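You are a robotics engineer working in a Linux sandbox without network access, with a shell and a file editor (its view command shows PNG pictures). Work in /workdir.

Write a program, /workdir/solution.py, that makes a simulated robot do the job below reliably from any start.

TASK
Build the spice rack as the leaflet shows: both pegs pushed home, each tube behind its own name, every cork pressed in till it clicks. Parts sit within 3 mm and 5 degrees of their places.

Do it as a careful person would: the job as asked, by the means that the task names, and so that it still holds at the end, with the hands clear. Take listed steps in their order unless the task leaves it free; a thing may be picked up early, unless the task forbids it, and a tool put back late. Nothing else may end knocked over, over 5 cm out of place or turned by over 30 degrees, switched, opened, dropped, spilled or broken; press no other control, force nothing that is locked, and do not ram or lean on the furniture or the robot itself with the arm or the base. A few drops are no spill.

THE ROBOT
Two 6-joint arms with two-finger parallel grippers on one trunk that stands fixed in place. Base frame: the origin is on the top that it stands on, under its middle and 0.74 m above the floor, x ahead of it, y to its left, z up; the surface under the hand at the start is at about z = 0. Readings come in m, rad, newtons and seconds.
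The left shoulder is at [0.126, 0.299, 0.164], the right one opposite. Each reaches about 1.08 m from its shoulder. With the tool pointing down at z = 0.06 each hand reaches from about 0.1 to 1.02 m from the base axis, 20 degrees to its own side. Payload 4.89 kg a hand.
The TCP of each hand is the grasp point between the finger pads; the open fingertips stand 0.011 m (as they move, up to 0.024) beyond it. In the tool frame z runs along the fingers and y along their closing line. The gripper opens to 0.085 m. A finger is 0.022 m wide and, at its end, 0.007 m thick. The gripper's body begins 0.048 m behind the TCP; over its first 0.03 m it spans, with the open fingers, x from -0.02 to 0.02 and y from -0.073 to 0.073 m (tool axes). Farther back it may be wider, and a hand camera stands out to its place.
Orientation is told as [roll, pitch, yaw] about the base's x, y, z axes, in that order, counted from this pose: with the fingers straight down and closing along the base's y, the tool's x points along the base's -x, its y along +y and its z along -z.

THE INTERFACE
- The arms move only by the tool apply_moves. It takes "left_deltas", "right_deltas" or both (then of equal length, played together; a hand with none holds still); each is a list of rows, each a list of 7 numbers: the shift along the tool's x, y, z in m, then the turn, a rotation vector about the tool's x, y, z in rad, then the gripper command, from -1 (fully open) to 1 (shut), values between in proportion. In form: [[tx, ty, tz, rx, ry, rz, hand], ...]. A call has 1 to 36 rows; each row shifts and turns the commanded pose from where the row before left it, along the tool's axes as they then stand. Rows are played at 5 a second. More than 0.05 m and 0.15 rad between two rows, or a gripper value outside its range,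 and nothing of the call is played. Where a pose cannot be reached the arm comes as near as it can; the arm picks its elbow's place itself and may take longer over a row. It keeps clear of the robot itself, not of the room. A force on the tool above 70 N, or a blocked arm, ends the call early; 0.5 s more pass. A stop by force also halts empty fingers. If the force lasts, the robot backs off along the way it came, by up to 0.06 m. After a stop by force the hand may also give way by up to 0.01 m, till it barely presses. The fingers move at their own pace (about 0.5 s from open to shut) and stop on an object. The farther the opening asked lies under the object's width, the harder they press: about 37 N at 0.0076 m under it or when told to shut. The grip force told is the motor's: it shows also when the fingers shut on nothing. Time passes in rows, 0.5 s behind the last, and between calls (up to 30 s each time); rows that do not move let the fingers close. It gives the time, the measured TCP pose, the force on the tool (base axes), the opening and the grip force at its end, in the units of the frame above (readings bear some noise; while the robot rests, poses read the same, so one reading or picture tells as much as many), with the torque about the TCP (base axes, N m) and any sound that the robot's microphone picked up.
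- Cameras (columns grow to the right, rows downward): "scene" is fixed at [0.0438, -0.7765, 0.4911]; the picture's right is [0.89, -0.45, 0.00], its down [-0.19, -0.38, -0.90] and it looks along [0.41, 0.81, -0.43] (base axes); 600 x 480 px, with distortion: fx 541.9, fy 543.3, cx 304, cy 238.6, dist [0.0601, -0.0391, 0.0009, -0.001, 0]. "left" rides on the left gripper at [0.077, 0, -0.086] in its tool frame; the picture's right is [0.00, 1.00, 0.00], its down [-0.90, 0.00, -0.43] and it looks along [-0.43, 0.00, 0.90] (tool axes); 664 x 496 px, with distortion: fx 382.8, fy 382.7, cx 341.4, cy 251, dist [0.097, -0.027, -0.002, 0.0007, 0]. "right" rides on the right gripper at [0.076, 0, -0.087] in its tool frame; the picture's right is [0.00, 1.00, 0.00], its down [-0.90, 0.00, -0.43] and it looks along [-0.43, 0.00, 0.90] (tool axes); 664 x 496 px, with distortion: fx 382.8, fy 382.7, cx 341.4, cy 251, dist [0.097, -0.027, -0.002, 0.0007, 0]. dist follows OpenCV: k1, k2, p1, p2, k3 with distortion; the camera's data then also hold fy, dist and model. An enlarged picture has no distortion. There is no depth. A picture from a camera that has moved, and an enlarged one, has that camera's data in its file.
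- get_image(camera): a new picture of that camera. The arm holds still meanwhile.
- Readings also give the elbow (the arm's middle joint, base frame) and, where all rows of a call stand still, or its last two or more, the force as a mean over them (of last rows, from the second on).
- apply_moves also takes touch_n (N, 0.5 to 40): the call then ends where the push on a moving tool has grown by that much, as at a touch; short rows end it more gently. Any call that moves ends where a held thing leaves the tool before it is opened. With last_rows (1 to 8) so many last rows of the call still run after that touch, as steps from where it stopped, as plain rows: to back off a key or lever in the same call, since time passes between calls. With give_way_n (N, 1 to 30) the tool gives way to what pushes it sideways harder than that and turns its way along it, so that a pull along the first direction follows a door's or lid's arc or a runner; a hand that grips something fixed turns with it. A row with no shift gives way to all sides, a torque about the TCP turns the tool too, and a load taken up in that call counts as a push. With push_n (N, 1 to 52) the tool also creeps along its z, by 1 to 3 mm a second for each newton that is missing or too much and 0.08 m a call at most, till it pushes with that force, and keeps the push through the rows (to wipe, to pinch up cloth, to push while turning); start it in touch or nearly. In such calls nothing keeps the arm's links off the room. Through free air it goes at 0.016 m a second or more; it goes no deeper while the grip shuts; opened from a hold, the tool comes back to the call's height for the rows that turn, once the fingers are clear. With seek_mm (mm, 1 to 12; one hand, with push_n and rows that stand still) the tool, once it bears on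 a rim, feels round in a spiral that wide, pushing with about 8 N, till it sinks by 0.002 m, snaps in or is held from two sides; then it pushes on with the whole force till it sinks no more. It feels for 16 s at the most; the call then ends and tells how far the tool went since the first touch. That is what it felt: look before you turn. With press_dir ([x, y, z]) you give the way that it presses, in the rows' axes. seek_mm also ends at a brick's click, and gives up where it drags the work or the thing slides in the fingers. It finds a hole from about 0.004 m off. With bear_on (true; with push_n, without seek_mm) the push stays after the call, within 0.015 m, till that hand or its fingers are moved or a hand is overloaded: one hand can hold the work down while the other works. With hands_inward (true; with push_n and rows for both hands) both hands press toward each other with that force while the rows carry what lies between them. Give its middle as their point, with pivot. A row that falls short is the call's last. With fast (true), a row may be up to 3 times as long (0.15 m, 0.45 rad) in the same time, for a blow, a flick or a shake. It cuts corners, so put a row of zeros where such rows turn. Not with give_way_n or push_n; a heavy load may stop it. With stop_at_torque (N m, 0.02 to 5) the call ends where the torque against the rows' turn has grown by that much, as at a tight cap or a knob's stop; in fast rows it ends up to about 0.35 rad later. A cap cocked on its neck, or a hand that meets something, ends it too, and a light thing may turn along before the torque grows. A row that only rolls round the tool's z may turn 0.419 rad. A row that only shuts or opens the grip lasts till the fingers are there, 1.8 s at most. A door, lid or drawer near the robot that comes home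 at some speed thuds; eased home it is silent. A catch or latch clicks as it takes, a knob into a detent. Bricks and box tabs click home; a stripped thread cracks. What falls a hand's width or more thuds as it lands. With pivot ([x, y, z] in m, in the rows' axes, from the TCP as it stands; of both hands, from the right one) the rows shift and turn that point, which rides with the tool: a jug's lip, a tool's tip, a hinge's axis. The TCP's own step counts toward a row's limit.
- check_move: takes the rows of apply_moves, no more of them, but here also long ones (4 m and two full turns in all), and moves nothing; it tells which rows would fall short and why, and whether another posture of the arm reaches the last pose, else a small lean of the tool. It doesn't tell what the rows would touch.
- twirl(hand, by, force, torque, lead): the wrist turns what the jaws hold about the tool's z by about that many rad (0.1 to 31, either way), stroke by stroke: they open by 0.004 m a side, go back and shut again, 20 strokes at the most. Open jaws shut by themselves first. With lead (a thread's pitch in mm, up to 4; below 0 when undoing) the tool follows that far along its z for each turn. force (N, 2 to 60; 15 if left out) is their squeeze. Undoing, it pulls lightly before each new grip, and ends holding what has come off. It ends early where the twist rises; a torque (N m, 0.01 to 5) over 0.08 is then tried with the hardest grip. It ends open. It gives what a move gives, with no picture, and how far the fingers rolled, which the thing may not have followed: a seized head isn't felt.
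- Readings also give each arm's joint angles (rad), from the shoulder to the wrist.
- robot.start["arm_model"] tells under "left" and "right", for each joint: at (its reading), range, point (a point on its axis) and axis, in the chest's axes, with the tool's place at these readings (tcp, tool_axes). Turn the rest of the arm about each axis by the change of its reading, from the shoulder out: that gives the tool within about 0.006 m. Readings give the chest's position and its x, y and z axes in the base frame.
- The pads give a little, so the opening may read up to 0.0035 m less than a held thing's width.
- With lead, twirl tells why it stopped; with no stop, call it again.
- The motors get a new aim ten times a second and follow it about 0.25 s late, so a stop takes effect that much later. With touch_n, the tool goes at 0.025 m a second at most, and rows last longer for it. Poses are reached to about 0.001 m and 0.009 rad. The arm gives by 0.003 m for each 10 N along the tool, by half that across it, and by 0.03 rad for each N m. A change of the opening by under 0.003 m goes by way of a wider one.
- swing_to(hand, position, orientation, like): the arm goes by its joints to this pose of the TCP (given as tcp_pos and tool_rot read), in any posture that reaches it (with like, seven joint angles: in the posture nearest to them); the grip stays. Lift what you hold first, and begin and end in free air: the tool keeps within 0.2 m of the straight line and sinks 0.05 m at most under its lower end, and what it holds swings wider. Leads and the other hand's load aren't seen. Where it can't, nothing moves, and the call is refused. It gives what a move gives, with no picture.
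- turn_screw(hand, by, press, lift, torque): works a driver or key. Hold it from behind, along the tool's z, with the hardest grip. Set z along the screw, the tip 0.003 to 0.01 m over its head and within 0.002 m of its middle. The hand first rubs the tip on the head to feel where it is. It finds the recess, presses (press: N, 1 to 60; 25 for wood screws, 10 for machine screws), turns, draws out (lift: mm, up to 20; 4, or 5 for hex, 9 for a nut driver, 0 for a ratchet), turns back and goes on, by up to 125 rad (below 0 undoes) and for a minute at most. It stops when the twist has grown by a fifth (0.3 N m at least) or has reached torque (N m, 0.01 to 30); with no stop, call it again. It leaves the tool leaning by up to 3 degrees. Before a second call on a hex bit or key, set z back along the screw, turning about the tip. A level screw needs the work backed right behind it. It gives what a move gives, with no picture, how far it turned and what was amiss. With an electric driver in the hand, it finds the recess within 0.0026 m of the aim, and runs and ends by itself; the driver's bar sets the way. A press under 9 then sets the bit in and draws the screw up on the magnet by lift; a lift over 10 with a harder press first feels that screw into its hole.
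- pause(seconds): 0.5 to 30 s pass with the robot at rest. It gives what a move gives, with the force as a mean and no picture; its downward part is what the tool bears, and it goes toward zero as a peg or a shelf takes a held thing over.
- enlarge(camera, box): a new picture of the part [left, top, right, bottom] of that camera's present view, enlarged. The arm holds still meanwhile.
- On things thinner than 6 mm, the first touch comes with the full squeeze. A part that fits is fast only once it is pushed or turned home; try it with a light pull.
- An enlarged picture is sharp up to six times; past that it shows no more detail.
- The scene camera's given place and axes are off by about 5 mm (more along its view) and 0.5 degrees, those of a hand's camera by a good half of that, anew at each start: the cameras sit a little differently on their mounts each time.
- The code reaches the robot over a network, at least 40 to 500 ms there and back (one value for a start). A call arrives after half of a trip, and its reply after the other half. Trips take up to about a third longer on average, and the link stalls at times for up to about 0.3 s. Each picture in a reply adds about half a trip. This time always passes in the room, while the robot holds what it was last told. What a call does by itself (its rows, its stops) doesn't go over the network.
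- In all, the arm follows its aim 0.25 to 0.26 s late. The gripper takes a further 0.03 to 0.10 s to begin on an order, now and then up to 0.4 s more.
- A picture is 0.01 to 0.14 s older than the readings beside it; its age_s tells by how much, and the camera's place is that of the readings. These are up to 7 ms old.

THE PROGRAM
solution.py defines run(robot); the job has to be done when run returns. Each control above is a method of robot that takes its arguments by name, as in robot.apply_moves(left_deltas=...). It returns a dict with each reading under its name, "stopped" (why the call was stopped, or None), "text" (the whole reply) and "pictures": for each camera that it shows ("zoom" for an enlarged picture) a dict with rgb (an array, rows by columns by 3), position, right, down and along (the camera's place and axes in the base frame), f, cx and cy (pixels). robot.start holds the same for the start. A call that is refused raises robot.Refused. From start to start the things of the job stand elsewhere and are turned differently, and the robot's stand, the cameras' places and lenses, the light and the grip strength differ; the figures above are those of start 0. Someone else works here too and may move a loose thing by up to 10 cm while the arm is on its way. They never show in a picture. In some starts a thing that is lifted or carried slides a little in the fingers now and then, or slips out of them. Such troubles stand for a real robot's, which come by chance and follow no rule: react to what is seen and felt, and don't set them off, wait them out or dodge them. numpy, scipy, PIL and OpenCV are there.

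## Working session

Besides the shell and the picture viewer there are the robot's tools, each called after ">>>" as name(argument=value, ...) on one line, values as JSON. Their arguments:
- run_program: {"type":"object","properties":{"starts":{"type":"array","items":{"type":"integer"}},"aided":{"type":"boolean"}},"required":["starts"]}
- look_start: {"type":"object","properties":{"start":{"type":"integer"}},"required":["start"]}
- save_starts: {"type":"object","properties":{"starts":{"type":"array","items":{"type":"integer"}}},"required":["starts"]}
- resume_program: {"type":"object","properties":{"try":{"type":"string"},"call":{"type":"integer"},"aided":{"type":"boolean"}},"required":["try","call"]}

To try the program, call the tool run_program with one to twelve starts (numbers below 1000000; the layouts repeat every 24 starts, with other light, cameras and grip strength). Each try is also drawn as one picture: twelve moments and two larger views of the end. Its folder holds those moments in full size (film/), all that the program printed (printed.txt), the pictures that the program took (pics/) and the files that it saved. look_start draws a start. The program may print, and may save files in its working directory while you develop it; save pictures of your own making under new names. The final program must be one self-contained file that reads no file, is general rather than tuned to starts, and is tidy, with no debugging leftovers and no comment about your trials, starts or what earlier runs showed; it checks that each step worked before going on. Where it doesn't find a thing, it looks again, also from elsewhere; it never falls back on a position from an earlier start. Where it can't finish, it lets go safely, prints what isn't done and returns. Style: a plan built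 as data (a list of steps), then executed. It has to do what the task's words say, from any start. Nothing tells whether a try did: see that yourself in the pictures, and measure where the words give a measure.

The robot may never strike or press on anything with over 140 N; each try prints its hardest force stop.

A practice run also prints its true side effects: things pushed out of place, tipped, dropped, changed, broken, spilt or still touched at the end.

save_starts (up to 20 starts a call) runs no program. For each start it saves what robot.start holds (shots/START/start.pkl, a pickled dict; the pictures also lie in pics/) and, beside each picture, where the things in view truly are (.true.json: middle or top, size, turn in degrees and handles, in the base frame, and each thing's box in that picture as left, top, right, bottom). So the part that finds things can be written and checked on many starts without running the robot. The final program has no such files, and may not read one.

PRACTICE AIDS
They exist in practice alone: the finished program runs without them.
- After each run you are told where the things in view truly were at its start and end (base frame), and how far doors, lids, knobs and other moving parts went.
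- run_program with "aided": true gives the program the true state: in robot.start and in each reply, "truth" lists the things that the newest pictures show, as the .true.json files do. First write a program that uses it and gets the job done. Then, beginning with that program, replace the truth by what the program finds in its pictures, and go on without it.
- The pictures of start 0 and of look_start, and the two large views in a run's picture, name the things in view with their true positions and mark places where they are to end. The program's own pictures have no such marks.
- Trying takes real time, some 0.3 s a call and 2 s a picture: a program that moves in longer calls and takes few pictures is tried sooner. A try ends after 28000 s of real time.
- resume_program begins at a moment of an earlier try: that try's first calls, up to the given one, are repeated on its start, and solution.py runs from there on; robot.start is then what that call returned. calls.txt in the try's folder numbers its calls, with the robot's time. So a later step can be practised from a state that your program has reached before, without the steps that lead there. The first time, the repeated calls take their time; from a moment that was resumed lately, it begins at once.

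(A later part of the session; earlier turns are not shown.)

```bash
cd /workdir; cat src/c1_edges.py src/c2_search.py
```

```text
# ---------------------------------------------------------------- pictures and edge fitting

def grain_of(tone):
    """Cosine and sine of twice the angle of the edge's normal at each pixel; 0 off edges."""
    smooth = cv2.GaussianBlur(tone, (0, 0), 1.0)
    slope = np.gradient(smooth, axis=1) + 1j * np.gradient(smooth, axis=0)
    grain = (slope ** 2).sum(axis=2) / ((np.abs(slope) ** 2).sum(axis=2) + 0.02 ** 2)
    return np.dstack([grain.real, grain.imag]).astype(np.float32)


class View:
    """One picture of a hand camera, with what is needed to compare a model with it."""

    def __init__(self, picture, arm, robot_spheres):
        self.arm, self.lens = arm, picture
        self.given = pose(picture["position"], np.c_[picture["right"], picture["down"], picture["along"]])
        self.rgb = picture["rgb"].astype(np.float32)
        self.size = np.array(self.rgb.shape[1::-1])
        red, green, blue = np.moveaxis(np.log(self.rgb + 12), 2, 0)
        self.tone = np.dstack([(red + green + blue) / 3, red - blue, green - (red + blue) / 2])
        self.grain = grain_of(self.tone)
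        self.robot_depth = self.depth_of(robot_spheres)

    @property
    def T(self):
        return self.given @ pose(self.arm.mount[:3], turn(self.arm.mount[3:]))

    @property
    def eye(self):
        return self.T[:3, 3]

    @cached_property
    def table_tone(self):
        points = np.mgrid[0.05:0.7:0.01, -0.48:0.58:0.01, 0:1].reshape(3, -1).T
        return np.median(sample(self.tone, self.project(points[self.shows(points)])), axis=0)

    def depth_of(self, spheres):
        """Distance to the nearest sphere along the ray of every fourth pixel."""
        lens = self.lens
        matrix = np.array([[lens["f"], 0, lens["cx"]], [0, lens["fy"], lens["cy"]], [0, 0, 1]])
        pixels = np.dstack(np.meshgrid(*(np.arange(2.0, n + 2, 4) for n in self.size)))
        rays = cv2.undistortPoints(pixels.reshape(-1, 1, 2), matrix, np.array(lens["dist"]))[:, 0]
        rays = np.c_[rays, np.ones(len(rays))]
        rays /= norm(rays)[:, None]
        depth = np.full(len(rays), 9.0)
        for centre, radius in zip(place(inv(self.given), spheres[:, :3]), spheres[:, 3]):
            if norm(centre) > radius + 0.02:
                along = rays @ centre
                hit = (along > 0) & (centre @ centre - along ** 2 < radius ** 2)
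                depth[hit] = np.minimum(depth[hit], along[hit])
        return cv2.erode(depth.reshape(pixels.shape[:2]), np.ones((3, 3)))

    def project(self, points):
        lens, T = self.lens, self.T
        d = (points - T[:3, 3]) @ T[:3, :3]
        x, y = (np.clip(d[..., i] / np.maximum(d[..., 2], 1e-6), -1.4, 1.4) for i in (0, 1))
        k1, k2, p1, p2, k3 = lens["dist"]
        r2 = np.minimum(x * x + y * y, 1.5)
        scale = 1 + r2 * (k1 + r2 * (k2 + r2 * k3))
        return np.stack([lens["f"] * (x * scale + 2 * p1 * x * y + p2 * (r2 + 2 * x * x)) + lens["cx"],
                         lens["fy"] * (y * scale + p1 * (r2 + 2 * y * y) + 2 * p2 * x * y) + lens["cy"]], -1)

    def shows(self, points):
        """Which points are in the picture and not behind the robot."""
        uv = self.project(points)
        u, v = np.moveaxis(np.clip(uv, 0, self.size - 1).astype(int) // 4, -1, 0)
        framed = ((uv > 5) & (uv < self.size - 6)).all(axis=-1)
        return framed & (norm(points - self.eye) < self.robot_depth[v, u])

    def pixels_per_metre(self, point):
        return self.lens["f"] / norm(point - self.eye)


def sample(image, uv):
    rows = uv.reshape(len(uv), -1, 2).astype(np.float32)
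    found = cv2.remap(image, rows, None, cv2.INTER_LINEAR)
    return found.reshape(uv.shape[:-1] + image.shape[2:])


def hidden(things, eye, points):
    """Which points lie behind one of the things."""
    blocked = np.zeros(len(points), bool)
    for thing in things:
        start = place(inv(thing.T), eye)
        ray = place(inv(thing.T), points) - start + 1e-9
        for s in SOLIDS[thing.kind]:
            o, half = start - s[:3], s[3:6] + [s[6], s[6], 0] - 0.3 * MM
            a, b = (-half - o) / ray, (half - o) / ray
            near, far = np.minimum(a, b).max(axis=1), np.maximum(a, b).min(axis=1)
            if s[6]:
                speed = (ray[:, :2] ** 2).sum(axis=1)
                middle = -ray[:, :2] @ o[:2] / speed
                chord = np.sqrt(np.maximum(middle ** 2 - (o[:2] @ o[:2] - half[0] ** 2) / speed, 0))
                near, far = np.maximum(near, middle - chord), np.minimum(far, middle + chord)
            blocked |= (near < far) & (near < 1) & (far > 0)
    return blocked


def visible_edges(thing, view, around):
    """The thing's edge points (own frame) that the view shows, their pixels and normals."""
    edges = outline(thing.kind, place(inv(thing.T), view.eye))
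    points = place(thing.T, edges[:, :3])
    keep = view.shows(points)
    keep[keep] = ~hidden([t for t in around if t is not thing] + [thing], view.eye, points[keep])
    uv = view.project(points[keep])
    along = view.project(place(thing.T, edges[keep, :3] + 0.1 * MM * edges[keep, 3:])) - uv
    return edges[keep, :3], uv, along[:, ::-1] * [1, -1] / (norm(along)[:, None] + 1e-12)


def agreement(grain, uv, normals):
    """From -1 to 1: how well edges at these pixels run as the normals say."""
    doubled = np.c_[normals[:, 0] ** 2 - normals[:, 1] ** 2, 2 * normals[:, 0] * normals[:, 1]]
    return (sample(grain, uv) * doubled).sum(axis=-1)


def facing(thing, skin, view, around):
    """Pixels of a thing's skin points, and how squarely each faces the view; 0 where it is not seen."""
    points, normals = place(thing.T, skin[:, :3]), skin[:, 3:] @ thing.T[:3, :3].T
    square = np.maximum(((view.eye - points) * normals).sum(axis=1), 0) / norm(view.eye - points)
    return view.project(points), square * (view.shows(points) & ~hidden([*around, thing], view.eye, points))


def off_colour(cork, view, around):
    """The share of a cork's skin that looks white or red, or has the pale plug and dark cap mixed up."""
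    uv, square = facing(cork, CORK_SKIN, view, around)
    light, red, pale = (sample(view.tone, uv) - view.table_tone).T
    wrong = (red < 0.12) & (light > 0.35) | (red > 1.05) | (pale * np.sign(CORK_SKIN[:, 2] - 0.012) > 0.02)
    return wrong @ square ** 2 / (square @ square + 1)


def support(thing, views, around):
    """How well the views bear the thing out; about 0 where there is nothing."""
    marks = [np.zeros(8)]
    for view in views:
        _, uv, normals = visible_edges(thing, view, around)
        if len(uv):
            wrong = max(0, off_colour(thing, view, around) - 0.15) if thing.kind == "cork" else 0
            marks.append(agreement(view.grain, uv, normals) - 0.7 * wrong)
    return float(np.concatenate(marks).mean())


def sweep(thing, views, freedom, around):
    """Moves the thing to the best pose on a grid over the first three rows of its freedom."""
    sights = [(view, *visible_edges(thing, view, around)) for view in views]
    sights = [sight for sight in sights if len(sight[1]) > 8]
    if not sights:
        return
    grain = max(1.2 * MM, 1.4 / max(sight[0].pixels_per_metre(thing.middle) for sight in sights))
    arms = outline(thing.kind, UP)[:, :3] @ thing.T[:3, :3].T
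    reach = [norm(row[:3] + np.cross(row[3:], arms)).max() for row in freedom[:3]]
    axes = [np.linspace(-1, 1, 2 * min(int(r / grain), 12) + 1) * (r > grain) for r in reach]
    grid = np.stack(np.meshgrid(*axes), axis=-1).reshape(-1, len(axes))
    steps = grid @ freedom[:3]
    turns = turn(steps[:, 3:]) @ thing.T[:3, :3]
    total, count = 0, 0
    for view, local, _, normals in sights:
        some = slice(None, None, len(local) * len(sights) // 400 + 1)
        points = np.einsum("nij,kj->nki", turns, local[some]) + (thing.T[:3, 3] + steps[:, :3])[:, None]
        blurred = cv2.GaussianBlur(view.grain, (0, 0), 0.6 * grain * view.pixels_per_metre(thing.middle))
        total = total + agreement(blurred, view.project(points), normals[some]).sum(axis=1)
        count += points.shape[1]
    thing.T = nudged(thing.T, steps[np.argmax(total / count - 0.02 * (grid ** 2).sum(axis=1))])


@dataclass
class Matches:
    """Edge points of a thing (own frame), and the pixels at which a view shows those edges."""
    thing: Thing
    view: View
    points: np.ndarray
    pixels: np.ndarray
    normals: np.ndarray  # metres per pixel
    weights: np.ndarray

    def misses(self):
        return ((self.view.project(place(self.thing.T, self.points)) - self.pixels) * self.normals).sum(axis=1)


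def matches(thing, view, around, reach):
    """For each visible edge point, the nearest clear edge along its normal in the picture."""
    local, uv, normals = visible_edges(thing, view, around)
    if len(uv) < 8:
        return []
    scale = view.pixels_per_metre(thing.middle)
    reach = max(1.5, reach * scale)
    offsets = np.arange(-reach - 2, reach + 2.01, 0.25)
    aside = normals[:, None, None, ::-1] * [1, -1] * np.linspace(-1.5, 1.5, 4)[:, None]
    colours = sample(view.rgb, uv[:, None, None] + normals[:, None, None] * offsets[:, None, None] + aside)
    colours = colours.mean(axis=2)
    slope = 4 * norm(gaussian_filter1d(colours, 3, axis=1, order=1)) / (colours.mean(axis=(1, 2))[:, None] + 20)
    peak = (slope > np.roll(slope, 1, axis=1)) & (slope >= np.roll(slope, -1, axis=1))
    peak &= np.abs(offsets) <= reach
    best = np.argmax(np.sqrt(slope) * peak * np.exp(-0.8 * (offsets / reach) ** 2), axis=1)
    strength = (slope * peak)[np.arange(len(best)), best]
    good = strength > 0.02
    pixels = uv + normals * offsets[best, None]
    return [Matches(thing, view, local[good], pixels[good], normals[good] / scale, np.minimum(strength[good] / 0.12, 1))]


def least_squares(found, apply, size, tolerance):
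    """Calls apply(x) with the x (prior: within 1) that lays the edges on their matches."""
    x = np.zeros(size)

    def misses(x):
        apply(x)
        return np.concatenate([match.misses() for match in found])

    for _ in range(4 if found else 0):
        miss = misses(x)
        slope = np.array([misses(x + 1e-3 * e) - miss for e in np.eye(size)]) / 1e-3
        weight = np.concatenate([match.weights for match in found]) / (1 + (miss / tolerance) ** 2) / MM ** 2
        x = x - np.linalg.solve(slope * weight @ slope.T + np.eye(size), slope * weight @ miss + x)
    apply(x)


def fit(thing, views, freedom, around=()):
    """Moves the thing, within the rows of its freedom, onto its edges; returns its support."""
    around = [t for t in around if norm(t.middle - thing.middle) < 0.4]
    sweep(thing, views, freedom, around)
    for reach in (2 * MM, 1.2 * MM, 0.8 * MM):
        found, start = [match for view in views for match in matches(thing, view, around, reach)], thing.T
        least_squares(found, lambda x: setattr(thing, "T", nudged(start, x @ freedom)), len(freedom), reach / 3)
    return support(thing, views, around)


def sliding(distance, angle):
    """The freedom of a thing that lies on the table."""
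    return np.diag([distance, distance, 0, 0, 0, angle])[[0, 1, 5]]


def calibrate(arm, plinth, views):
    """Finds how the arm's camera sits, and the plinth with it, from views all round the plinth."""
    found, spread = [], np.repeat([5 * MM, 0.01], 3)
    for view in views:
        seen = Thing("plinth", plinth.T)
        if fit(seen, [view], sliding(0.014, 0.04)) > FOUND:
            found += [replace(match, thing=plinth) for match in matches(seen, view, [], 1.5 * MM)]
    for reach in (6 * MM, 1.5 * MM, 0.8 * MM):
        start, mount = plinth.T, arm.mount

        def apply(x):
            plinth.T, arm.mount = nudged(start, x[:3] @ sliding(0.02, 0.05)), mount + x[3:] * spread

        least_squares(found, apply, 9, reach / 3)
        found = [match for view in views for match in matches(plinth, view, [], 1.2 * MM)]
    return sum(support(plinth, [view], []) > 0.65 for view in views) >= 3


# ---------------------------------------------------------------- searching the table

FOUND, SURE = 0.45, 0.62  # of the support that views give a thing
CELL = 2.5 * MM


def tipped(height, x=0.0, y=0.0):
    return pose((0, 0, height * MM), turn(np.radians((x, y, 0))))


# Ways to rest on the table: the pose, the range of its turn, and the heights at which it is sought.
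RESTS = {
    "plinth": [(tipped(0), (0, 360), (24,))],
    "leaflet": [(tipped(4, x=60), (-120, -60), (4,))],
    "holder": [(tipped(0), (0, 180), (26,))],
    "rail": [(tipped(0), (0, 180), (12,))],
    "block": [(tipped(0), (0, 180), (20,))],
    "upright": [(tipped(0), (0, 180), (45, 85)), (tipped(22, x=90), (0, 360), (30,)),
                (tipped(9, y=90), (0, 360), (16,))],
    "peg": [(tipped(8), (0, 360), (11,))],
    "cork": [(tipped(0), (0, 1), (22,)), (tipped(25.5, x=180), (0, 1), (10,)),
             (tipped(12.9, x=90), (0, 360), (15,)), (tipped(7.7, x=67), (0, 360), (15,))],
    "tube": [(tipped(0), (0, 1), (59, 108, 130)), (tipped(12.6, x=90), (0, 360), (12.6, 12.6, 24))],
}
GREY = ("plinth", "leaflet", "tube")
SLOTS = [(27 * i, 29 if i % 2 == 0 else -29) for i in range(-3, 4)]


def silhouette(view, things):
    mask = np.zeros(view.rgb.shape[:2], np.uint8)
    corners = np.array([(x, y, z) for x in (-1, 1) for y in (-1, 1) for z in (-1, 1)])
    for thing in things:
        for s in SOLIDS[thing.kind]:
            points = s[:3] + corners * (s[3:6] + MM)
            if s[6]:
                points = (points[:2, None] + circle((0, 0, 0), s[6] / MM)[:, :3]).reshape(-1, 3)
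            points = np.linspace(points[:, None], points[None, ::len(points) // 8], 5).reshape(-1, 3)
            cv2.fillConvexPoly(mask, cv2.convexHull(view.project(place(thing.T, points)).astype(np.int32)), 1)
    return mask


def layer(kind, views, masks, grid):
    """A level cut through all views: how its edges run, or how far it has the kind's colour."""
    lowest, total, count = 1, 0, 0
    for view, mask in zip(views, masks):
        uv = view.project(grid)
        shown = (view.shows(grid) & (sample(mask, uv) == 0))[..., None]
        tone = sample(view.tone, uv) - view.table_tone
        value = grain_of(tone) if kind in GREY else np.clip(tone[..., 1:2] / 0.35, 0, 1)  # wood is red
        lowest, total, count = np.minimum(lowest, np.where(shown, value, 1)), total + value * shown, count + shown
    mean = total / np.maximum(count, 1)
    return mean if kind in GREY else (mean + lowest * (count > 0)) / 2


def pattern(kind, T, z, cells):
    """What the layer at height z holds around a thing of this kind at pose T."""
    if kind in GREY:
        edges = outline(kind, place(inv(T), UP))
        points, along = place(T, edges[:, :3]), edges[:, 3:] @ T[:3, :3].T
        level = np.abs(points[:, 2] - z) < 2 * MM
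        doubled = np.c_[along[:, 0] ** 2 - along[:, 1] ** 2, -2 * along[:, 0] * along[:, 1]]
        kernel = np.zeros((2 * cells + 1, 2 * cells + 1, 2))
        np.add.at(kernel, tuple(np.round(points[level, :2] / CELL).astype(int).T + cells), doubled[level])
        return kernel / level.sum()
    span = np.arange(-cells, cells + 1) * CELL
    away = distance_from(SOLIDS[kind], place(inv(T), np.stack(np.meshgrid(span, span, z, indexing="ij"), -1)))
    inside, rim = away < 1.3 * MM, (away > 3 * MM) & (away < 9 * MM)
    return inside / inside.sum() - rim / rim.sum()


def candidates(kind, views, known, low, high, count):
    """Poses at which the layers look most like the kind."""
    masks = [silhouette(view, known) for view in views]
    xs, ys = (np.arange(a, b, CELL) for a, b in zip(low, high))
    radius = norm(fixed_edges(kind)[:, :3]).max()
    poses = []
    for rest, (first, last), heights in RESTS[kind]:
        grids = [np.stack(np.meshgrid(xs, ys, z * MM, indexing="ij"), -1)[:, :, 0] for z in heights]
        layers = np.dstack([layer(kind, views, masks, grid) for grid in grids]).astype(np.float32)
        peaks = []
        for yaw in np.arange(np.radians(first), np.radians(last), min(0.26, 8 * MM / radius)):
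            kernels = np.dstack([pattern(kind, flat(yaw=yaw) @ rest, z * MM, int(radius / CELL) + 5)
                                 for z in heights])
            score = sum(cv2.filter2D(layers[..., i], -1, kernels[..., i], borderType=cv2.BORDER_CONSTANT)
                        for i in range(layers.shape[2])) / len(heights)
            tops = np.argwhere((score > 0.12) & (score == cv2.dilate(score, np.ones((7, 7)))))
            peaks += [(score[i, j], xs[i], ys[j], yaw) for i, j in tops]
        chosen = []
        for peak in sorted(peaks, reverse=True):
            if len(chosen) < count and not any(np.hypot(peak[1] - p[1], peak[2] - p[2]) < 0.015
                                               and np.cos(peak[3] - p[3]) > 0.7 for p in chosen):
                chosen.append(peak)
        poses += [flat(x, y, 0, yaw) @ rest for _, x, y, yaw in chosen]
    return poses


def lying_freedom(thing, distance):
    """How a thing on the table may be off: shifted, and turned by a little more at its ends."""
    radius = norm(fixed_edges(thing.kind)[:, :3] @ thing.T[:2, :3].T).max()
    on_end = thing.kind in ROUND and abs(thing.T[2, 2]) > 0.9
    return sliding(distance, 0 if on_end else min(0.45, 1.5 * distance / radius))


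def overlaps(thing, others):
    return (distance_to(others, 0.85 * thing.points + 0.15 * thing.middle) == 0).mean() > 0.1


def restings(kind, spot, step):
    """Things of a kind in all ways to rest on the table over a spot, turned in steps of so many degrees."""
    for rest, turns, _ in RESTS[kind]:
        for yaw in np.radians(np.arange(*turns, step)):
            thing = Thing(kind, flat(yaw=yaw) @ rest)
            thing.T = shifted(thing.T, (spot - thing.middle) * [1, 1, 0])
            yield thing


def best_resting(thing, views, around):
    """The support and the pose of the way to rest in the thing's place that the views bear out best."""
    others = [t for t in around if t is not thing]
    guesses = [guess for guess in restings(thing.kind, thing.middle, 30) if not overlaps(guess, others)]
    rated = [(fit(guess, views, lying_freedom(guess, 0.008), others), guess.T) for guess in guesses]
    return max(rated, key=lambda pair: pair[0], default=(0, None))


def cork_on(tube, views, known):
    """The support and the cork for the likeliest way in which one lies askew on a tube's mouth."""
    freedom, rated = np.diag([0.005, 0.005, 0.003, 0.2, 0.2, 0.2]), []
    spot = place(tube.T, (0, 0, 0.141))
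    for tilt, yaw in product(range(20, 181, 32), np.radians(np.arange(0, 360, 30))):
        cork = Thing("cork", flat(yaw=yaw) @ tipped(0, x=tilt))
        cork.T = shifted(cork.T, spot - cork.middle)
        rated.append((fit(cork, views, freedom, known) * (cork.middle[2] > spot[2] - 4 * MM), cork))
    return max(rated, key=lambda pair: pair[0])


def search(kind, count, views, known, table):
    """Up to count things of a kind that lie on the table and are not among the known."""
    rated = []
    for T in candidates(kind, views, known, table.low, table.high, count + 4):
        thing = Thing(kind, T)
        freedom = sliding(0.02, 0.03) if kind == "leaflet" else lying_freedom(thing, 0.008)
        rated.append((fit(thing, views, freedom, known) - 0.06 * table.doubts(thing), thing))
    found = []
    for score, thing in sorted(rated, key=lambda pair: -pair[0]):
        if len(found) < count and score > FOUND and not overlaps(thing, known + found):
            found.append(thing)
    return found


def tubes_in(holder, views, known):
    """The tubes that stand in the holder, whichever way round it is."""
    ways = [[Thing("tube", holder.T @ flat(yaw=yaw) @ flat(x * MM, y * MM, 8 * MM)) for x, y in SLOTS]
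            for yaw in (0, np.pi)]
    tubes = max(ways, key=lambda way: sum(support(tube, views, known + way) for tube in way))
    tubes = [tube for tube in tubes if distance_to([t for t in known if t.kind == "tube"], tube.middle) > 0]
    return [tube for tube in tubes if fit(tube, views, sliding(0.003, 0)[:2], known + tubes) > FOUND]


def border(views, known, axis, near, far):
    """Where the table ends along an axis: the first long straight edge from near to far."""
    across = np.arange(0.1, 0.72, 0.01) if axis else np.arange(-0.5, 0.6, 0.015)
    for at in np.arange(near, far, np.sign(far - near) * 2 * MM):
        points = np.insert(np.c_[across, 0 * across], axis, at, axis=1)
        marks = [np.zeros(10)]
        for view in views:
            shown = points[view.shows(points) & ~hidden(known, view.eye, points)]
            if len(shown):
                uv = view.project(shown)
                along = view.project(shown + MM * np.eye(3)[1 - axis]) - uv
                marks.append(agreement(view.grain, uv, along[:, ::-1] * [1, -1] / norm(along)[:, None]))
        if np.concatenate(marks).mean() > 0.6:
            return at
    return None


def colour(thing, skin, views, around):
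    """The chroma of the thing's skin, against that of the table."""
    tones, weights = [], []
    for view in views:
        uv, square = facing(thing, skin, view, around)
        tones.append((sample(view.tone, uv) - view.table_tone)[:, 1:])
        weights.append(square ** 2 * np.where(sample(view.rgb, uv).max(axis=1) < 245, 1, 0.02) + 1e-9)
    chroma = np.average(np.vstack(tones), axis=0, weights=np.concatenate(weights))
    return chroma / (norm(chroma) + 0.15)


def patch_colours(plinth, views, around):
    spots = np.array([(x, y, 0) for x in (-10, 0, 10) for y in (-2, 2)])
    return np.array([colour(plinth, np.c_[(at + spots) * MM, UP + 0 * spots], views, around) for at, _ in PATCHES])
```

```bash
cd /workdir; cat src/d_arm.py src/e_plan.py
```

```text
# ---------------------------------------------------------------- moving an arm

ROWS = 36
GIVE = 0.3 * MM  # how far the arm gives for each newton
MARGINS = (0.025, 0.012, 0.005)
LEVELS = (0.14, 0.2, 0.26, 0.32, 0.38, 0.46)
CAMERA = pose((0.0765, 0, -0.0865), turn((0, -0.445, 0)) @ turn((0, 0, np.pi / 2)))  # in the tool frame
DETOURS = [((x, 0, z), twist) for x, z in ((0, 0), (0.06, 0.03), (-0.06, 0.03), (0.14, 0.06), (-0.14, 0.06))
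           for twist in (0, 0.5, -0.5)]


def aimed(eye, target, yaw):
    """The tool pose that has its camera at the eye, looking at the target."""
    along = (target - eye) / norm(target - eye)
    right = np.cross([np.cos(yaw), np.sin(yaw), 0], along)
    right /= norm(right)
    return pose(eye, np.c_[right, np.cross(along, right), along]) @ inv(CAMERA)


def straight(A, B, count):
    step = difference(B, A)
    return np.array([nudged(A, step * t) for t in np.linspace(0, 1, count + 1)[1:]])


def paced(poses):
    """Rows along a finely sampled leg, starting and ending slowly."""
    steps = np.array([difference(b, a) for a, b in zip(poses, poses[1:])])
    effort = np.maximum(norm(steps[:, :3]) / 0.042, norm(steps[:, 3:]) / 0.125)
    effort = np.r_[0, np.cumsum(effort + 1e-9)]
    count = int(np.ceil(effort[-1])) + 2
    speed = np.minimum(1, 0.35 * np.minimum(np.arange(count) + 1, count - np.arange(count)))
    at = np.interp(np.cumsum(speed) / speed.sum() * effort[-1], effort, np.arange(len(poses)))
    index = np.minimum(at.astype(int), len(steps) - 1)
    return [nudged(poses[i], steps[i] * (a - i)) for i, a in zip(index, at)]


class Arm:
    """One arm with its gripper and camera. Every move starts from the measured pose."""

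    def __init__(self, cell, hand):
        self.cell, self.hand = cell, hand
        self.gap = OPEN
        self.load = None
        self.hold = None  # the pose of the load in the tool frame
        self.origin = None  # and the pose at which it was taken
        self.mount = np.zeros(6)  # how the camera sits off its given place
        self.refused = []  # poses that the robot has said it cannot reach

    def read(self, name):
        return np.array(self.cell.reply[f"{self.hand}_{name}"])

    @property
    def T(self):
        return pose(self.read("tcp_pos"), Rotation.from_euler("xyz", self.read("tool_rot")).as_matrix()) @ DOWN

    @property
    def q(self):
        return inverse(self.hand, self.T)[0]

    @property
    def other(self):
        return next(arm for arm in self.cell.arms if arm is not self)

    @property
    def overlap(self):
        """How far the load reaches in between the fingers."""
        return fingertip(self.read("finger_gap")) - place(self.hold, fixed_edges(self.load.kind)[:, :3])[:, 2].min()

    def riders(self):
        """Spheres of the gripper and its load, in the tool frame, with room for the load to slide."""
        balls = gripper_spheres(self.read("finger_gap"))
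        if self.load is None:
            return balls
        load = LOAD_SPHERES[self.load.kind]
        slid = [place(shifted(self.hold, slide * UP), load[:, :3]) for slide in (0, 0.6 * self.overlap)]
        return np.vstack([balls] + [np.c_[centres, load[:, 3]] for centres in slid])

    def spheres(self, q):
        centres, radii = arm_spheres(self.hand, q, gripper_spheres(self.read("finger_gap")))
        return np.vstack([np.c_[centres[0], radii], FEET[self.hand]])

    def room(self, poses, riders, ignore=(), other_q=PARKED):
        """As Table.room, with the poses that the robot has refused as further obstacles."""
        poses = np.reshape(poses, (-1, 4, 4))
        things, robot = self.cell.table.room(self.hand, inverse(self.hand, poses), riders,
                                             self.other.spheres(other_q), [*ignore, self.load])
        for T in self.refused:
            unlike = norm((poses - T)[:, :3, 3]) + 0.06 * norm((poses - T)[:, :3, :3].reshape(-1, 9))
            robot = np.minimum(robot, unlike[:, None] - 0.015)
        return things, robot

    def crowding(self, moves, riders, ignore=()):
        """For each list of poses, how tight it is there; infinite where the arm cannot go."""
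        shape = np.shape(moves)[:2] + (-1,)
        things, robot = (gaps.reshape(shape).min(axis=1) for gaps in self.room(moves, riders, ignore))
        tight = np.exp(-things / 0.006).sum(axis=1) / 20 + np.exp(-np.maximum(robot, 0) / 0.015).sum(axis=1) / 5
        elbow = inverse(self.hand, moves)[:, 2].reshape(shape[:2]).min(axis=1)
        tight += 3 * np.maximum(0, 1 - elbow)  # an outstretched arm is inexact
        return np.where((things.min(axis=1) > 1.5 * MM) & (robot.min(axis=1) > 2 * MM), tight, np.inf)

    def rows(self, poses):
        """The argument that tells the robot to pass through these poses."""
        steps = [difference(inv(A) @ B, np.eye(4)) for A, B in zip([self.T, *poses], poses)]
        return {self.hand + "_deltas": [[*step.tolist(), 1 - 2 * self.gap / OPEN] for step in steps]}

    def falls_short(self, reply, poses):
        """Tells whether the reply names a pose as out of reach, and remembers that pose."""
        row = re.search(r"(out of reach|fall short)\D*(\d+)", reply["text"])
        if row:
            self.refused.append(poses[int(row[2]) - 1])
        return row is not None

    def play(self, poses, **options):
        """Plays poses as rows and returns why the arm stopped early, or None."""
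        for chunk in np.array_split(poses, -(-len(poses) // ROWS)):
            reply = self.cell.call("apply_moves", **self.rows(chunk), **options)
            if self.load and self.read("finger_gap") < 4 * MM:
                lost = self.let_go(0.03)
                self.cell.table.forget(lost)
                raise Trouble(f"the {lost.kind} slipped out of the fingers")
            if self.falls_short(reply, chunk):
                raise Trouble(f"the {self.hand} arm fell short of a pose")
            if reply["stopped"]:
                return reply["stopped"]
        return None

    def grip(self, gap):
        self.gap = gap
        self.play([self.T])

    def let_go(self, gap):
        thing, self.load = self.load, None
        thing.T = self.T @ self.hold
        self.grip(gap)
        return thing

    def follow(self, poses):
        """A move through free air."""
        stopped = self.play([*poses, poses[-1]])
        if stopped:
            raise Trouble(stopped)

    def glide(self, goal):
        self.follow(paced([self.T, goal]))

    def aim(self, goal):
        """Takes up what error a move to the goal has left."""
        for _ in range(4):
            miss = difference(goal, self.T)
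            if norm(miss[:3]) < 0.3 * MM and norm(miss[3:]) < 0.003:
                break
            self.follow([nudged(self.T, 0.7 * miss)])

    def feel(self, goal, force=5, pace=5 * MM):
        """Moves slowly toward the goal, and tells whether a touch ended the move."""
        step = difference(goal, self.T)
        count = int(max(norm(step[:3]) / pace, norm(step[3:]) / 0.05)) + 1
        return self.play(straight(self.T, goal, count), touch_n=force) is not None

    def route(self, goal):
        """Legs to the goal that keep clear of everything: up, across by the joints, and down."""
        riders, other_q, dice = self.riders(), self.other.q, self.cell.dice
        near, robot = self.room([self.T, goal], riders, other_q=other_q)
        if near[1].min() < 0:
            raise NoWay(f"no room for the {self.hand} arm at its goal")
        from_robot = np.clip(robot.min(axis=0) - 2 * MM, -0.03, 0)

        def clear(leg, need):
            things, robot = self.room(leg, riders, other_q=other_q)
            return (things >= need).all() and (robot >= from_robot).all()

        def lifts(T, room):
            heights = [0] + [level - T[2, 3] for level in LEVELS if level > T[2, 3] + 0.01]
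            legs = [[T, *straight(T, raised(T, height), 12)] for height in heights]
            return [leg for leg in legs if clear(leg, np.minimum(room - 2 * MM, MARGINS[-1]))]

        def across(A, B):
            qa, qb = inverse(self.hand, [A, B])
            count = int(np.nan_to_num(np.abs(qb - qa).max()) / 0.03) + 2
            return forward(self.hand, np.linspace(qa, qb, count))[0]

        ups, downs = lifts(self.T, near[0]), lifts(goal, near[1])
        for margin in MARGINS:
            need = np.minimum(margin, near.min(axis=0) - 2 * MM)
            if margin > MARGINS[-1]:
                need[WRIST:] = margin
            pairs = list(product(*([leg for leg in legs if clear(leg[-1], need)] for legs in (ups, downs))))
            for up, down in sorted(pairs, key=lambda pair: pair[0][-1][2, 3] ** 2 + pair[1][-1][2, 3] ** 2):
                if clear(across(up[-1], down[-1]), need):
                    return [up, across(up[-1], down[-1]), down[::-1]]
            for _ in range(80 if pairs else 0):
                up, down = pairs[dice.integers(len(pairs))]
                via = flat(*dice.uniform((0.25, -0.3, 0.2, -np.pi), (0.6, 0.3, 0.55, np.pi))) @ DOWN
                legs = [across(up[-1], via), across(via, down[-1])]
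                if all(clear(leg, need) for leg in legs):
                    return [up, *legs, down[::-1]]
        raise NoWay(f"no clear way for the {self.hand} arm")

    def travel(self, goal, then=()):
        """Goes to the goal once the robot has confirmed the route, and the poses that are to follow."""
        for _ in range(3):
            legs = [leg for leg in self.route(goal) if norm(difference(leg[0], leg[-1])) > MM]
            poses = [T for leg in legs for T in paced(leg)] or [goal]
            some = [*poses[::-1][::len(poses) // (ROWS - len(then)) + 1][::-1], *then]
            if not self.falls_short(self.cell.call("check_move", **self.rows(some)), some):
                return self.follow(poses)
        raise NoWay(f"the {self.hand} arm would meet the robot's body")

    def park(self):
        if np.abs(self.q - PARKED).max() > 0.05:
            self.travel(forward(self.hand, PARKED)[0][0])

    def look(self):
        picture = self.cell.call("get_image", camera=self.hand)["pictures"][self.hand]
        return View(picture, self, np.vstack([TRUNK] + [arm.spheres(arm.q) for arm in self.cell.arms]))

    def look_from(self, eye, target, yaw):
        """A view of the target from as near to the eye point and yaw as the arm gets."""
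        self.other.park()
        for shift, twist in DETOURS:
            goal = aimed(np.add(eye, shift), target, yaw + twist)
            if np.isfinite(self.crowding([[goal, raised(goal, -0.02)]], self.riders())):
                with suppress(NoWay):
                    self.travel(goal)
                    return self.look()
        raise NoWay(f"the {self.hand} camera cannot be brought over that place")


# ---------------------------------------------------------------- the plan

@dataclass(frozen=True, eq=False)
class Step:
    """Builds one part in: it is put at a seat that is given in the frame of another part."""
    name: str
    kind: str
    onto: str
    seat: np.ndarray


PLAN = [
    *(Step(f"upright {n}", "upright", "plinth", flat(x * MM, ROW * MM, 10 * MM)) for n, x in enumerate(ENDS, 1)),
    Step("rail", "rail", "plinth", flat(0, ROW * MM, 76 * MM)),
    *(Step(f"peg {n}", "peg", f"upright {n}", flat(0, -14 * MM, 84.5 * MM)) for n in (1, 2)),
    *(Step(f"tube {n}", "tube", "plinth", flat(x * MM, ROW * MM, 14 * MM)) for n, x in enumerate(POCKETS, 1)),
    *(Step(f"cork {n}", "cork", f"tube {n}", flat(0, 0, 118 * MM)) for n in range(1, 8)),
]


@dataclass(frozen=True)
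class Handling:
    """How a kind of part is gripped and put in. Lengths are in mm, in the part's frame."""
    grips: list  # point, closing axis, width, and how far the fingertips pass the point
    spins: int  # turns about its z at which it looks the same
    hovers: list  # from its seat to places where the camera sees that seat
    entry: tuple  # from its seat to where the way in begins
    caught: float  # this near to its seat it stays in when let go
    push: tuple  # where the shut fingertips push it home
    force: float = 6  # newtons, at which the way in ends
    release: float = 0  # how far short of its seat the hand lets go


X, Y = np.eye(3)[:2]
HANDLING = {
    "upright": Handling([((0, 0, 65), X, 18, 14), ((0, 0, 50), Y, 44, 8)], spins=2, hovers=[(0, 0, 60)],
                        entry=(0, 0, 18), caught=7, push=(0, 0, 101)),
    "rail": Handling([((0, 0, 7), Y, 44, 4)], spins=2, hovers=[(0, 70, 70), (0, -90, 70)],
                     entry=(0, 0, 39), caught=20, push=(20, 0, 14)),
    "peg": Handling([((0, -23, 0), X, 16, 5.5), ((0, -23, 0), -X, 16, 5.5)], spins=1,
                    hovers=[(0, 37, 55), (0, 10, 75)], entry=(0, -43, 0.5), caught=22, push=(0, -32, -4),
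                    force=3, release=15),  # a gripped peg would jam if it went all the way
    "tube": Handling([((0, 0, 105), Y, 24.8, 18), ((0, 0, 112), Y, 24.8, 4), ((0, 0, 60), Y, 24.8, 4)], spins=24,
                     hovers=[(0, 0, 120)], entry=(0, 0, 80), caught=4, push=(0, 0, 130), force=10),
    "cork": Handling([((0, 0, 18.5), Y, 26.3, 8), ((0, 0, 13), Y, 26.3, 4)], spins=24, hovers=[(0, 0, 55)],
                     entry=(0, 0, 16), caught=7, push=(0, 0, 25.5), force=12),
}
LEANS = (0, 8, -8, 15, -15, 30, -30, 45, -45, 90, -90, 135, -135, 180)
STAND_OFF = 0.06
SHUT_TIPS = np.array([11, 7]) * MM  # half the width and half the thickness of the shut fingertips
MIDDLE = np.array([0.35, -0.05, 0])  # of the part of the table that both arms reach well


@dataclass(eq=False)
class Seat:
    """Where a thing is to go; entry and hovers are shifts from there, as in Handling."""
    T: np.ndarray
    entry: np.ndarray
    hovers: list

    @property
    def out(self):
        return self.entry / norm(self.entry)


@dataclass(eq=False)
class Grasp:
    """A way to bring a thing to its seat."""
    cost: float
    arm: Arm
    thing: Thing
    hold: np.ndarray  # the thing's pose in the tool frame
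    width: float
    opening: float
    spin: np.ndarray  # how the thing is turned in its seat, where it looks the same
    hover: int


@cache
def holds(kind):
    """Holds of a kind as (cost, pose in the tool frame, width, opening), the plainest first."""
    found = []
    for rank, (point, across, width, depth) in enumerate(HANDLING[kind].grips):
        for lean, shallower, slack in product(np.radians(LEANS), (0, 4, 9), (16, 7)):
            if shallower <= 11 * np.sin(abs(lean)) + 2:
                z = turn(lean * across) @ -UP
                tcp = np.array(point) * MM + z * ((depth - shallower) * MM - fingertip(width * MM))
                cost = 0.7 * rank + min(4 * abs(lean), 3) + shallower / 4 + (slack < 10)
                found.append((cost, inv(pose(tcp, np.c_[np.cross(across, z), across, z])), width * MM,
                              (width + slack) * MM))
    return sorted(found, key=lambda hold: hold[0])


def backed(tool, distance):
    return tool @ pose((0, 0, -distance))


def taking(tool):
    """The poses that the tool passes as it takes a thing at this pose."""
    return [backed(tool, STAND_OFF), backed(tool, STAND_OFF / 2), tool, raised(tool, 0.03), raised(tool, 0.08)]


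def seat_of(step, table):
    T, handling = table.named(step.onto).T @ step.seat, HANDLING[step.kind]
    return Seat(T, T[:3, :3] @ handling.entry * MM, np.array(handling.hovers) @ T[:3, :3].T * MM)


def resting_place(T):
    return Seat(T, 0.025 * UP, [0.06 * UP])


def from_above(tools):
    """Which tool poses point well down, with the fingers closing along a level line."""
    return (tools[..., 2, 2] < -0.6) & (np.abs(tools[..., 2, 1]) < 0.1)


def best_grasp(arms, things, seat):
    """The arm, thing and hold that bring one of the things to the seat most easily, or None."""
    kind = things[0].kind
    spins = np.array([flat(yaw=yaw) for yaw in np.linspace(0, 2 * np.pi, HANDLING[kind].spins, endpoint=False)])
    best = None
    for (plain, hold, width, opening), arm in product(holds(kind), arms):
        plain += 0.5 * (np.abs(arm.other.q - PARKED).max() > 0.05)
        puts = seat.T @ spins @ inv(hold)
        takes = {thing: thing.T @ spins @ inv(hold) for thing in things}
        takes = {thing: tools for thing, tools in takes.items() if from_above(tools).any()}
        if best and plain > best.cost or not takes or not from_above(puts).any():
            continue
        fingers, good = gripper_spheres(opening), from_above(puts)
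        putting = np.full((len(seat.hovers), len(spins)), np.inf)
        for costs, hover in zip(putting, seat.hovers):
            costs[good] = arm.crowding([[T, backed(T, STAND_OFF), shifted(T, seat.entry), shifted(T, hover)]
                                        for T in puts[good]], fingers, things)
        for thing, tools in takes.items() if np.isfinite(putting).any() else []:
            getting, good = np.full(len(spins), np.inf), from_above(tools)
            getting[good] = arm.crowding([taking(T) for T in tools[good]], fingers, [thing])
            roll, seat_roll = (np.nan_to_num(inverse(arm.hand, poses)[:, 5]) for poses in (tools, puts))
            tried = thing.failures[arm.hand] + arm.cell.table.doubts(thing)
            costs = plain + tried + getting[:, None] + putting.min(axis=0)
            costs += 0.05 * (np.abs(roll[:, None] - seat_roll) + np.abs(roll[:, None]) + np.abs(seat_roll))
            if kind == "tube":  # its label is to face the way that the plinth's names do
                costs += 1 - np.eye(len(spins))
            i, j = np.unravel_index(np.argmin(costs), costs.shape)
            if costs[i, j] < (best.cost if best else np.inf):
                best = Grasp(costs[i, j], arm, thing, hold @ inv(spins[i]), width, opening,
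                             spins[j] @ inv(spins[i]), int(np.argmin(putting[:, j])))
    return best


def best_push(arms, thing, seat, reach):
    """The arm and tool pose with which shut fingertips push the thing home from that far out."""
    tips = place(seat.T, np.array(HANDLING[thing.kind].push) * MM)
    yaws = heading(seat.T) + np.radians([90, 270] if thing.kind == "peg" else np.arange(0, 360, 30))
    tools = [flat(*tips, yaw) @ DOWN @ pose(rotation=turn(lean * X))
             for yaw, lean in product(yaws, np.radians([0, 8, -8, 15, -15, 30, -30]))]
    tools = [shifted(backed(T, fingertip(0)), np.abs(seat.out @ T[:3, :2]) @ SHUT_TIPS * seat.out) for T in tools]
    starts = [shifted(tool, reach * seat.out) for tool in tools]
    moves = [[tool, start, backed(start, STAND_OFF)] for tool, start in zip(tools, starts)]
    costs = np.array([arm.crowding(moves, gripper_spheres(0), [thing])
                      + [0.1 * norm(difference(tool, arm.T) * [5, 5, 5, 1, 1, 1]) + 4 * norm(tool[:2, 2])
                         for tool in tools] for arm in arms])
    i, j = np.unravel_index(np.argmin(costs), costs.shape)
    if np.isinf(costs[i, j]):
        raise Trouble(f"no room to push the {thing.kind} home")
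    return arms[i], tools[j]


def best_drag(arms, table, thing):
    """The arm, tool pose and shift with which shut fingertips draw the thing out into free room."""
    others, points = [t for t in table.things if t is not thing], thing.points
    top = points[points[:, 2] > points[:, 2].max() - 1.5 * MM].mean(axis=0)
    ways = [turn((0, 0, yaw)) @ X * 0.04 for yaw in np.radians(np.arange(0, 360, 15))]
    way = min(ways, key=lambda way: norm(thing.middle + way - MIDDLE)
              + sum(np.exp(-distance_to(others, points + share * way) / 0.03).mean() for share in (0.3, 1)))
    options = []
    for arm, yaw, lean in product(arms, np.radians(np.arange(0, 360, 30)), (0, 0.25, -0.25, 0.5, -0.5)):
        tool = backed(flat(*top, yaw) @ DOWN @ pose(rotation=turn(lean * Y)), fingertip(0))
        moves = [[backed(tool, STAND_OFF), tool, shifted(tool, way)]]
        options.append((arm.crowding(moves, gripper_spheres(0), [thing])[0] + 4 * abs(lean), arm, tool))
    cost, arm, tool = min(options, key=lambda option: option[0])
    if np.isinf(cost) or top[2] > 0.05:
        raise Trouble(f"no way to grip the {thing.kind}, nor to draw it out")
    return arm, tool, way


def free_places(table, thing):
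    """Poses at which the thing could be set down, the roomy ones first."""
    others = [t for t in table.things if t is not thing]
    spots = np.mgrid[0.24:0.5:0.02, -0.36:0.4:0.02, 0:1].reshape(3, -1).T
    room = np.minimum(distance_to(others, spots), 0.08) - 0.1 * norm(spots - MIDDLE)
    for _ in range(4):
        spot = spots[np.argmax(room)]
        room[norm(spots - spot) < 0.1] = -1
        yield from (t.T for t in restings(thing.kind, spot, 45) if distance_to(others, t.points).min() > 0.012)


def halfway(arms, table, things, seat, limit):
    """A grasp and a resting place from which a thing goes on to its seat at a cost under the limit."""
    for thing in things:
        for T in free_places(table, thing) if best_grasp(arms, [thing], resting_place(thing.T)) else []:
            grasp = best_grasp(arms, [thing], resting_place(T))
            if grasp:
                now, thing.T = thing.T, T @ grasp.spin
                onward, thing.T = best_grasp(arms, [thing], seat), now
                if onward and onward.cost < limit:
                    return grasp, resting_place(T)
    return None


def best_way(arms, table, things, seat):
    """A grasp, or None, and where to set the thing down first if it lies badly for its seat."""
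    direct = best_grasp(arms, things, seat)
    if direct and direct.hold[2, 2] < -0.8:
        return direct, None
    return halfway(arms, table, things, seat, direct.cost - 2 if direct else np.inf) or (direct, None)
```

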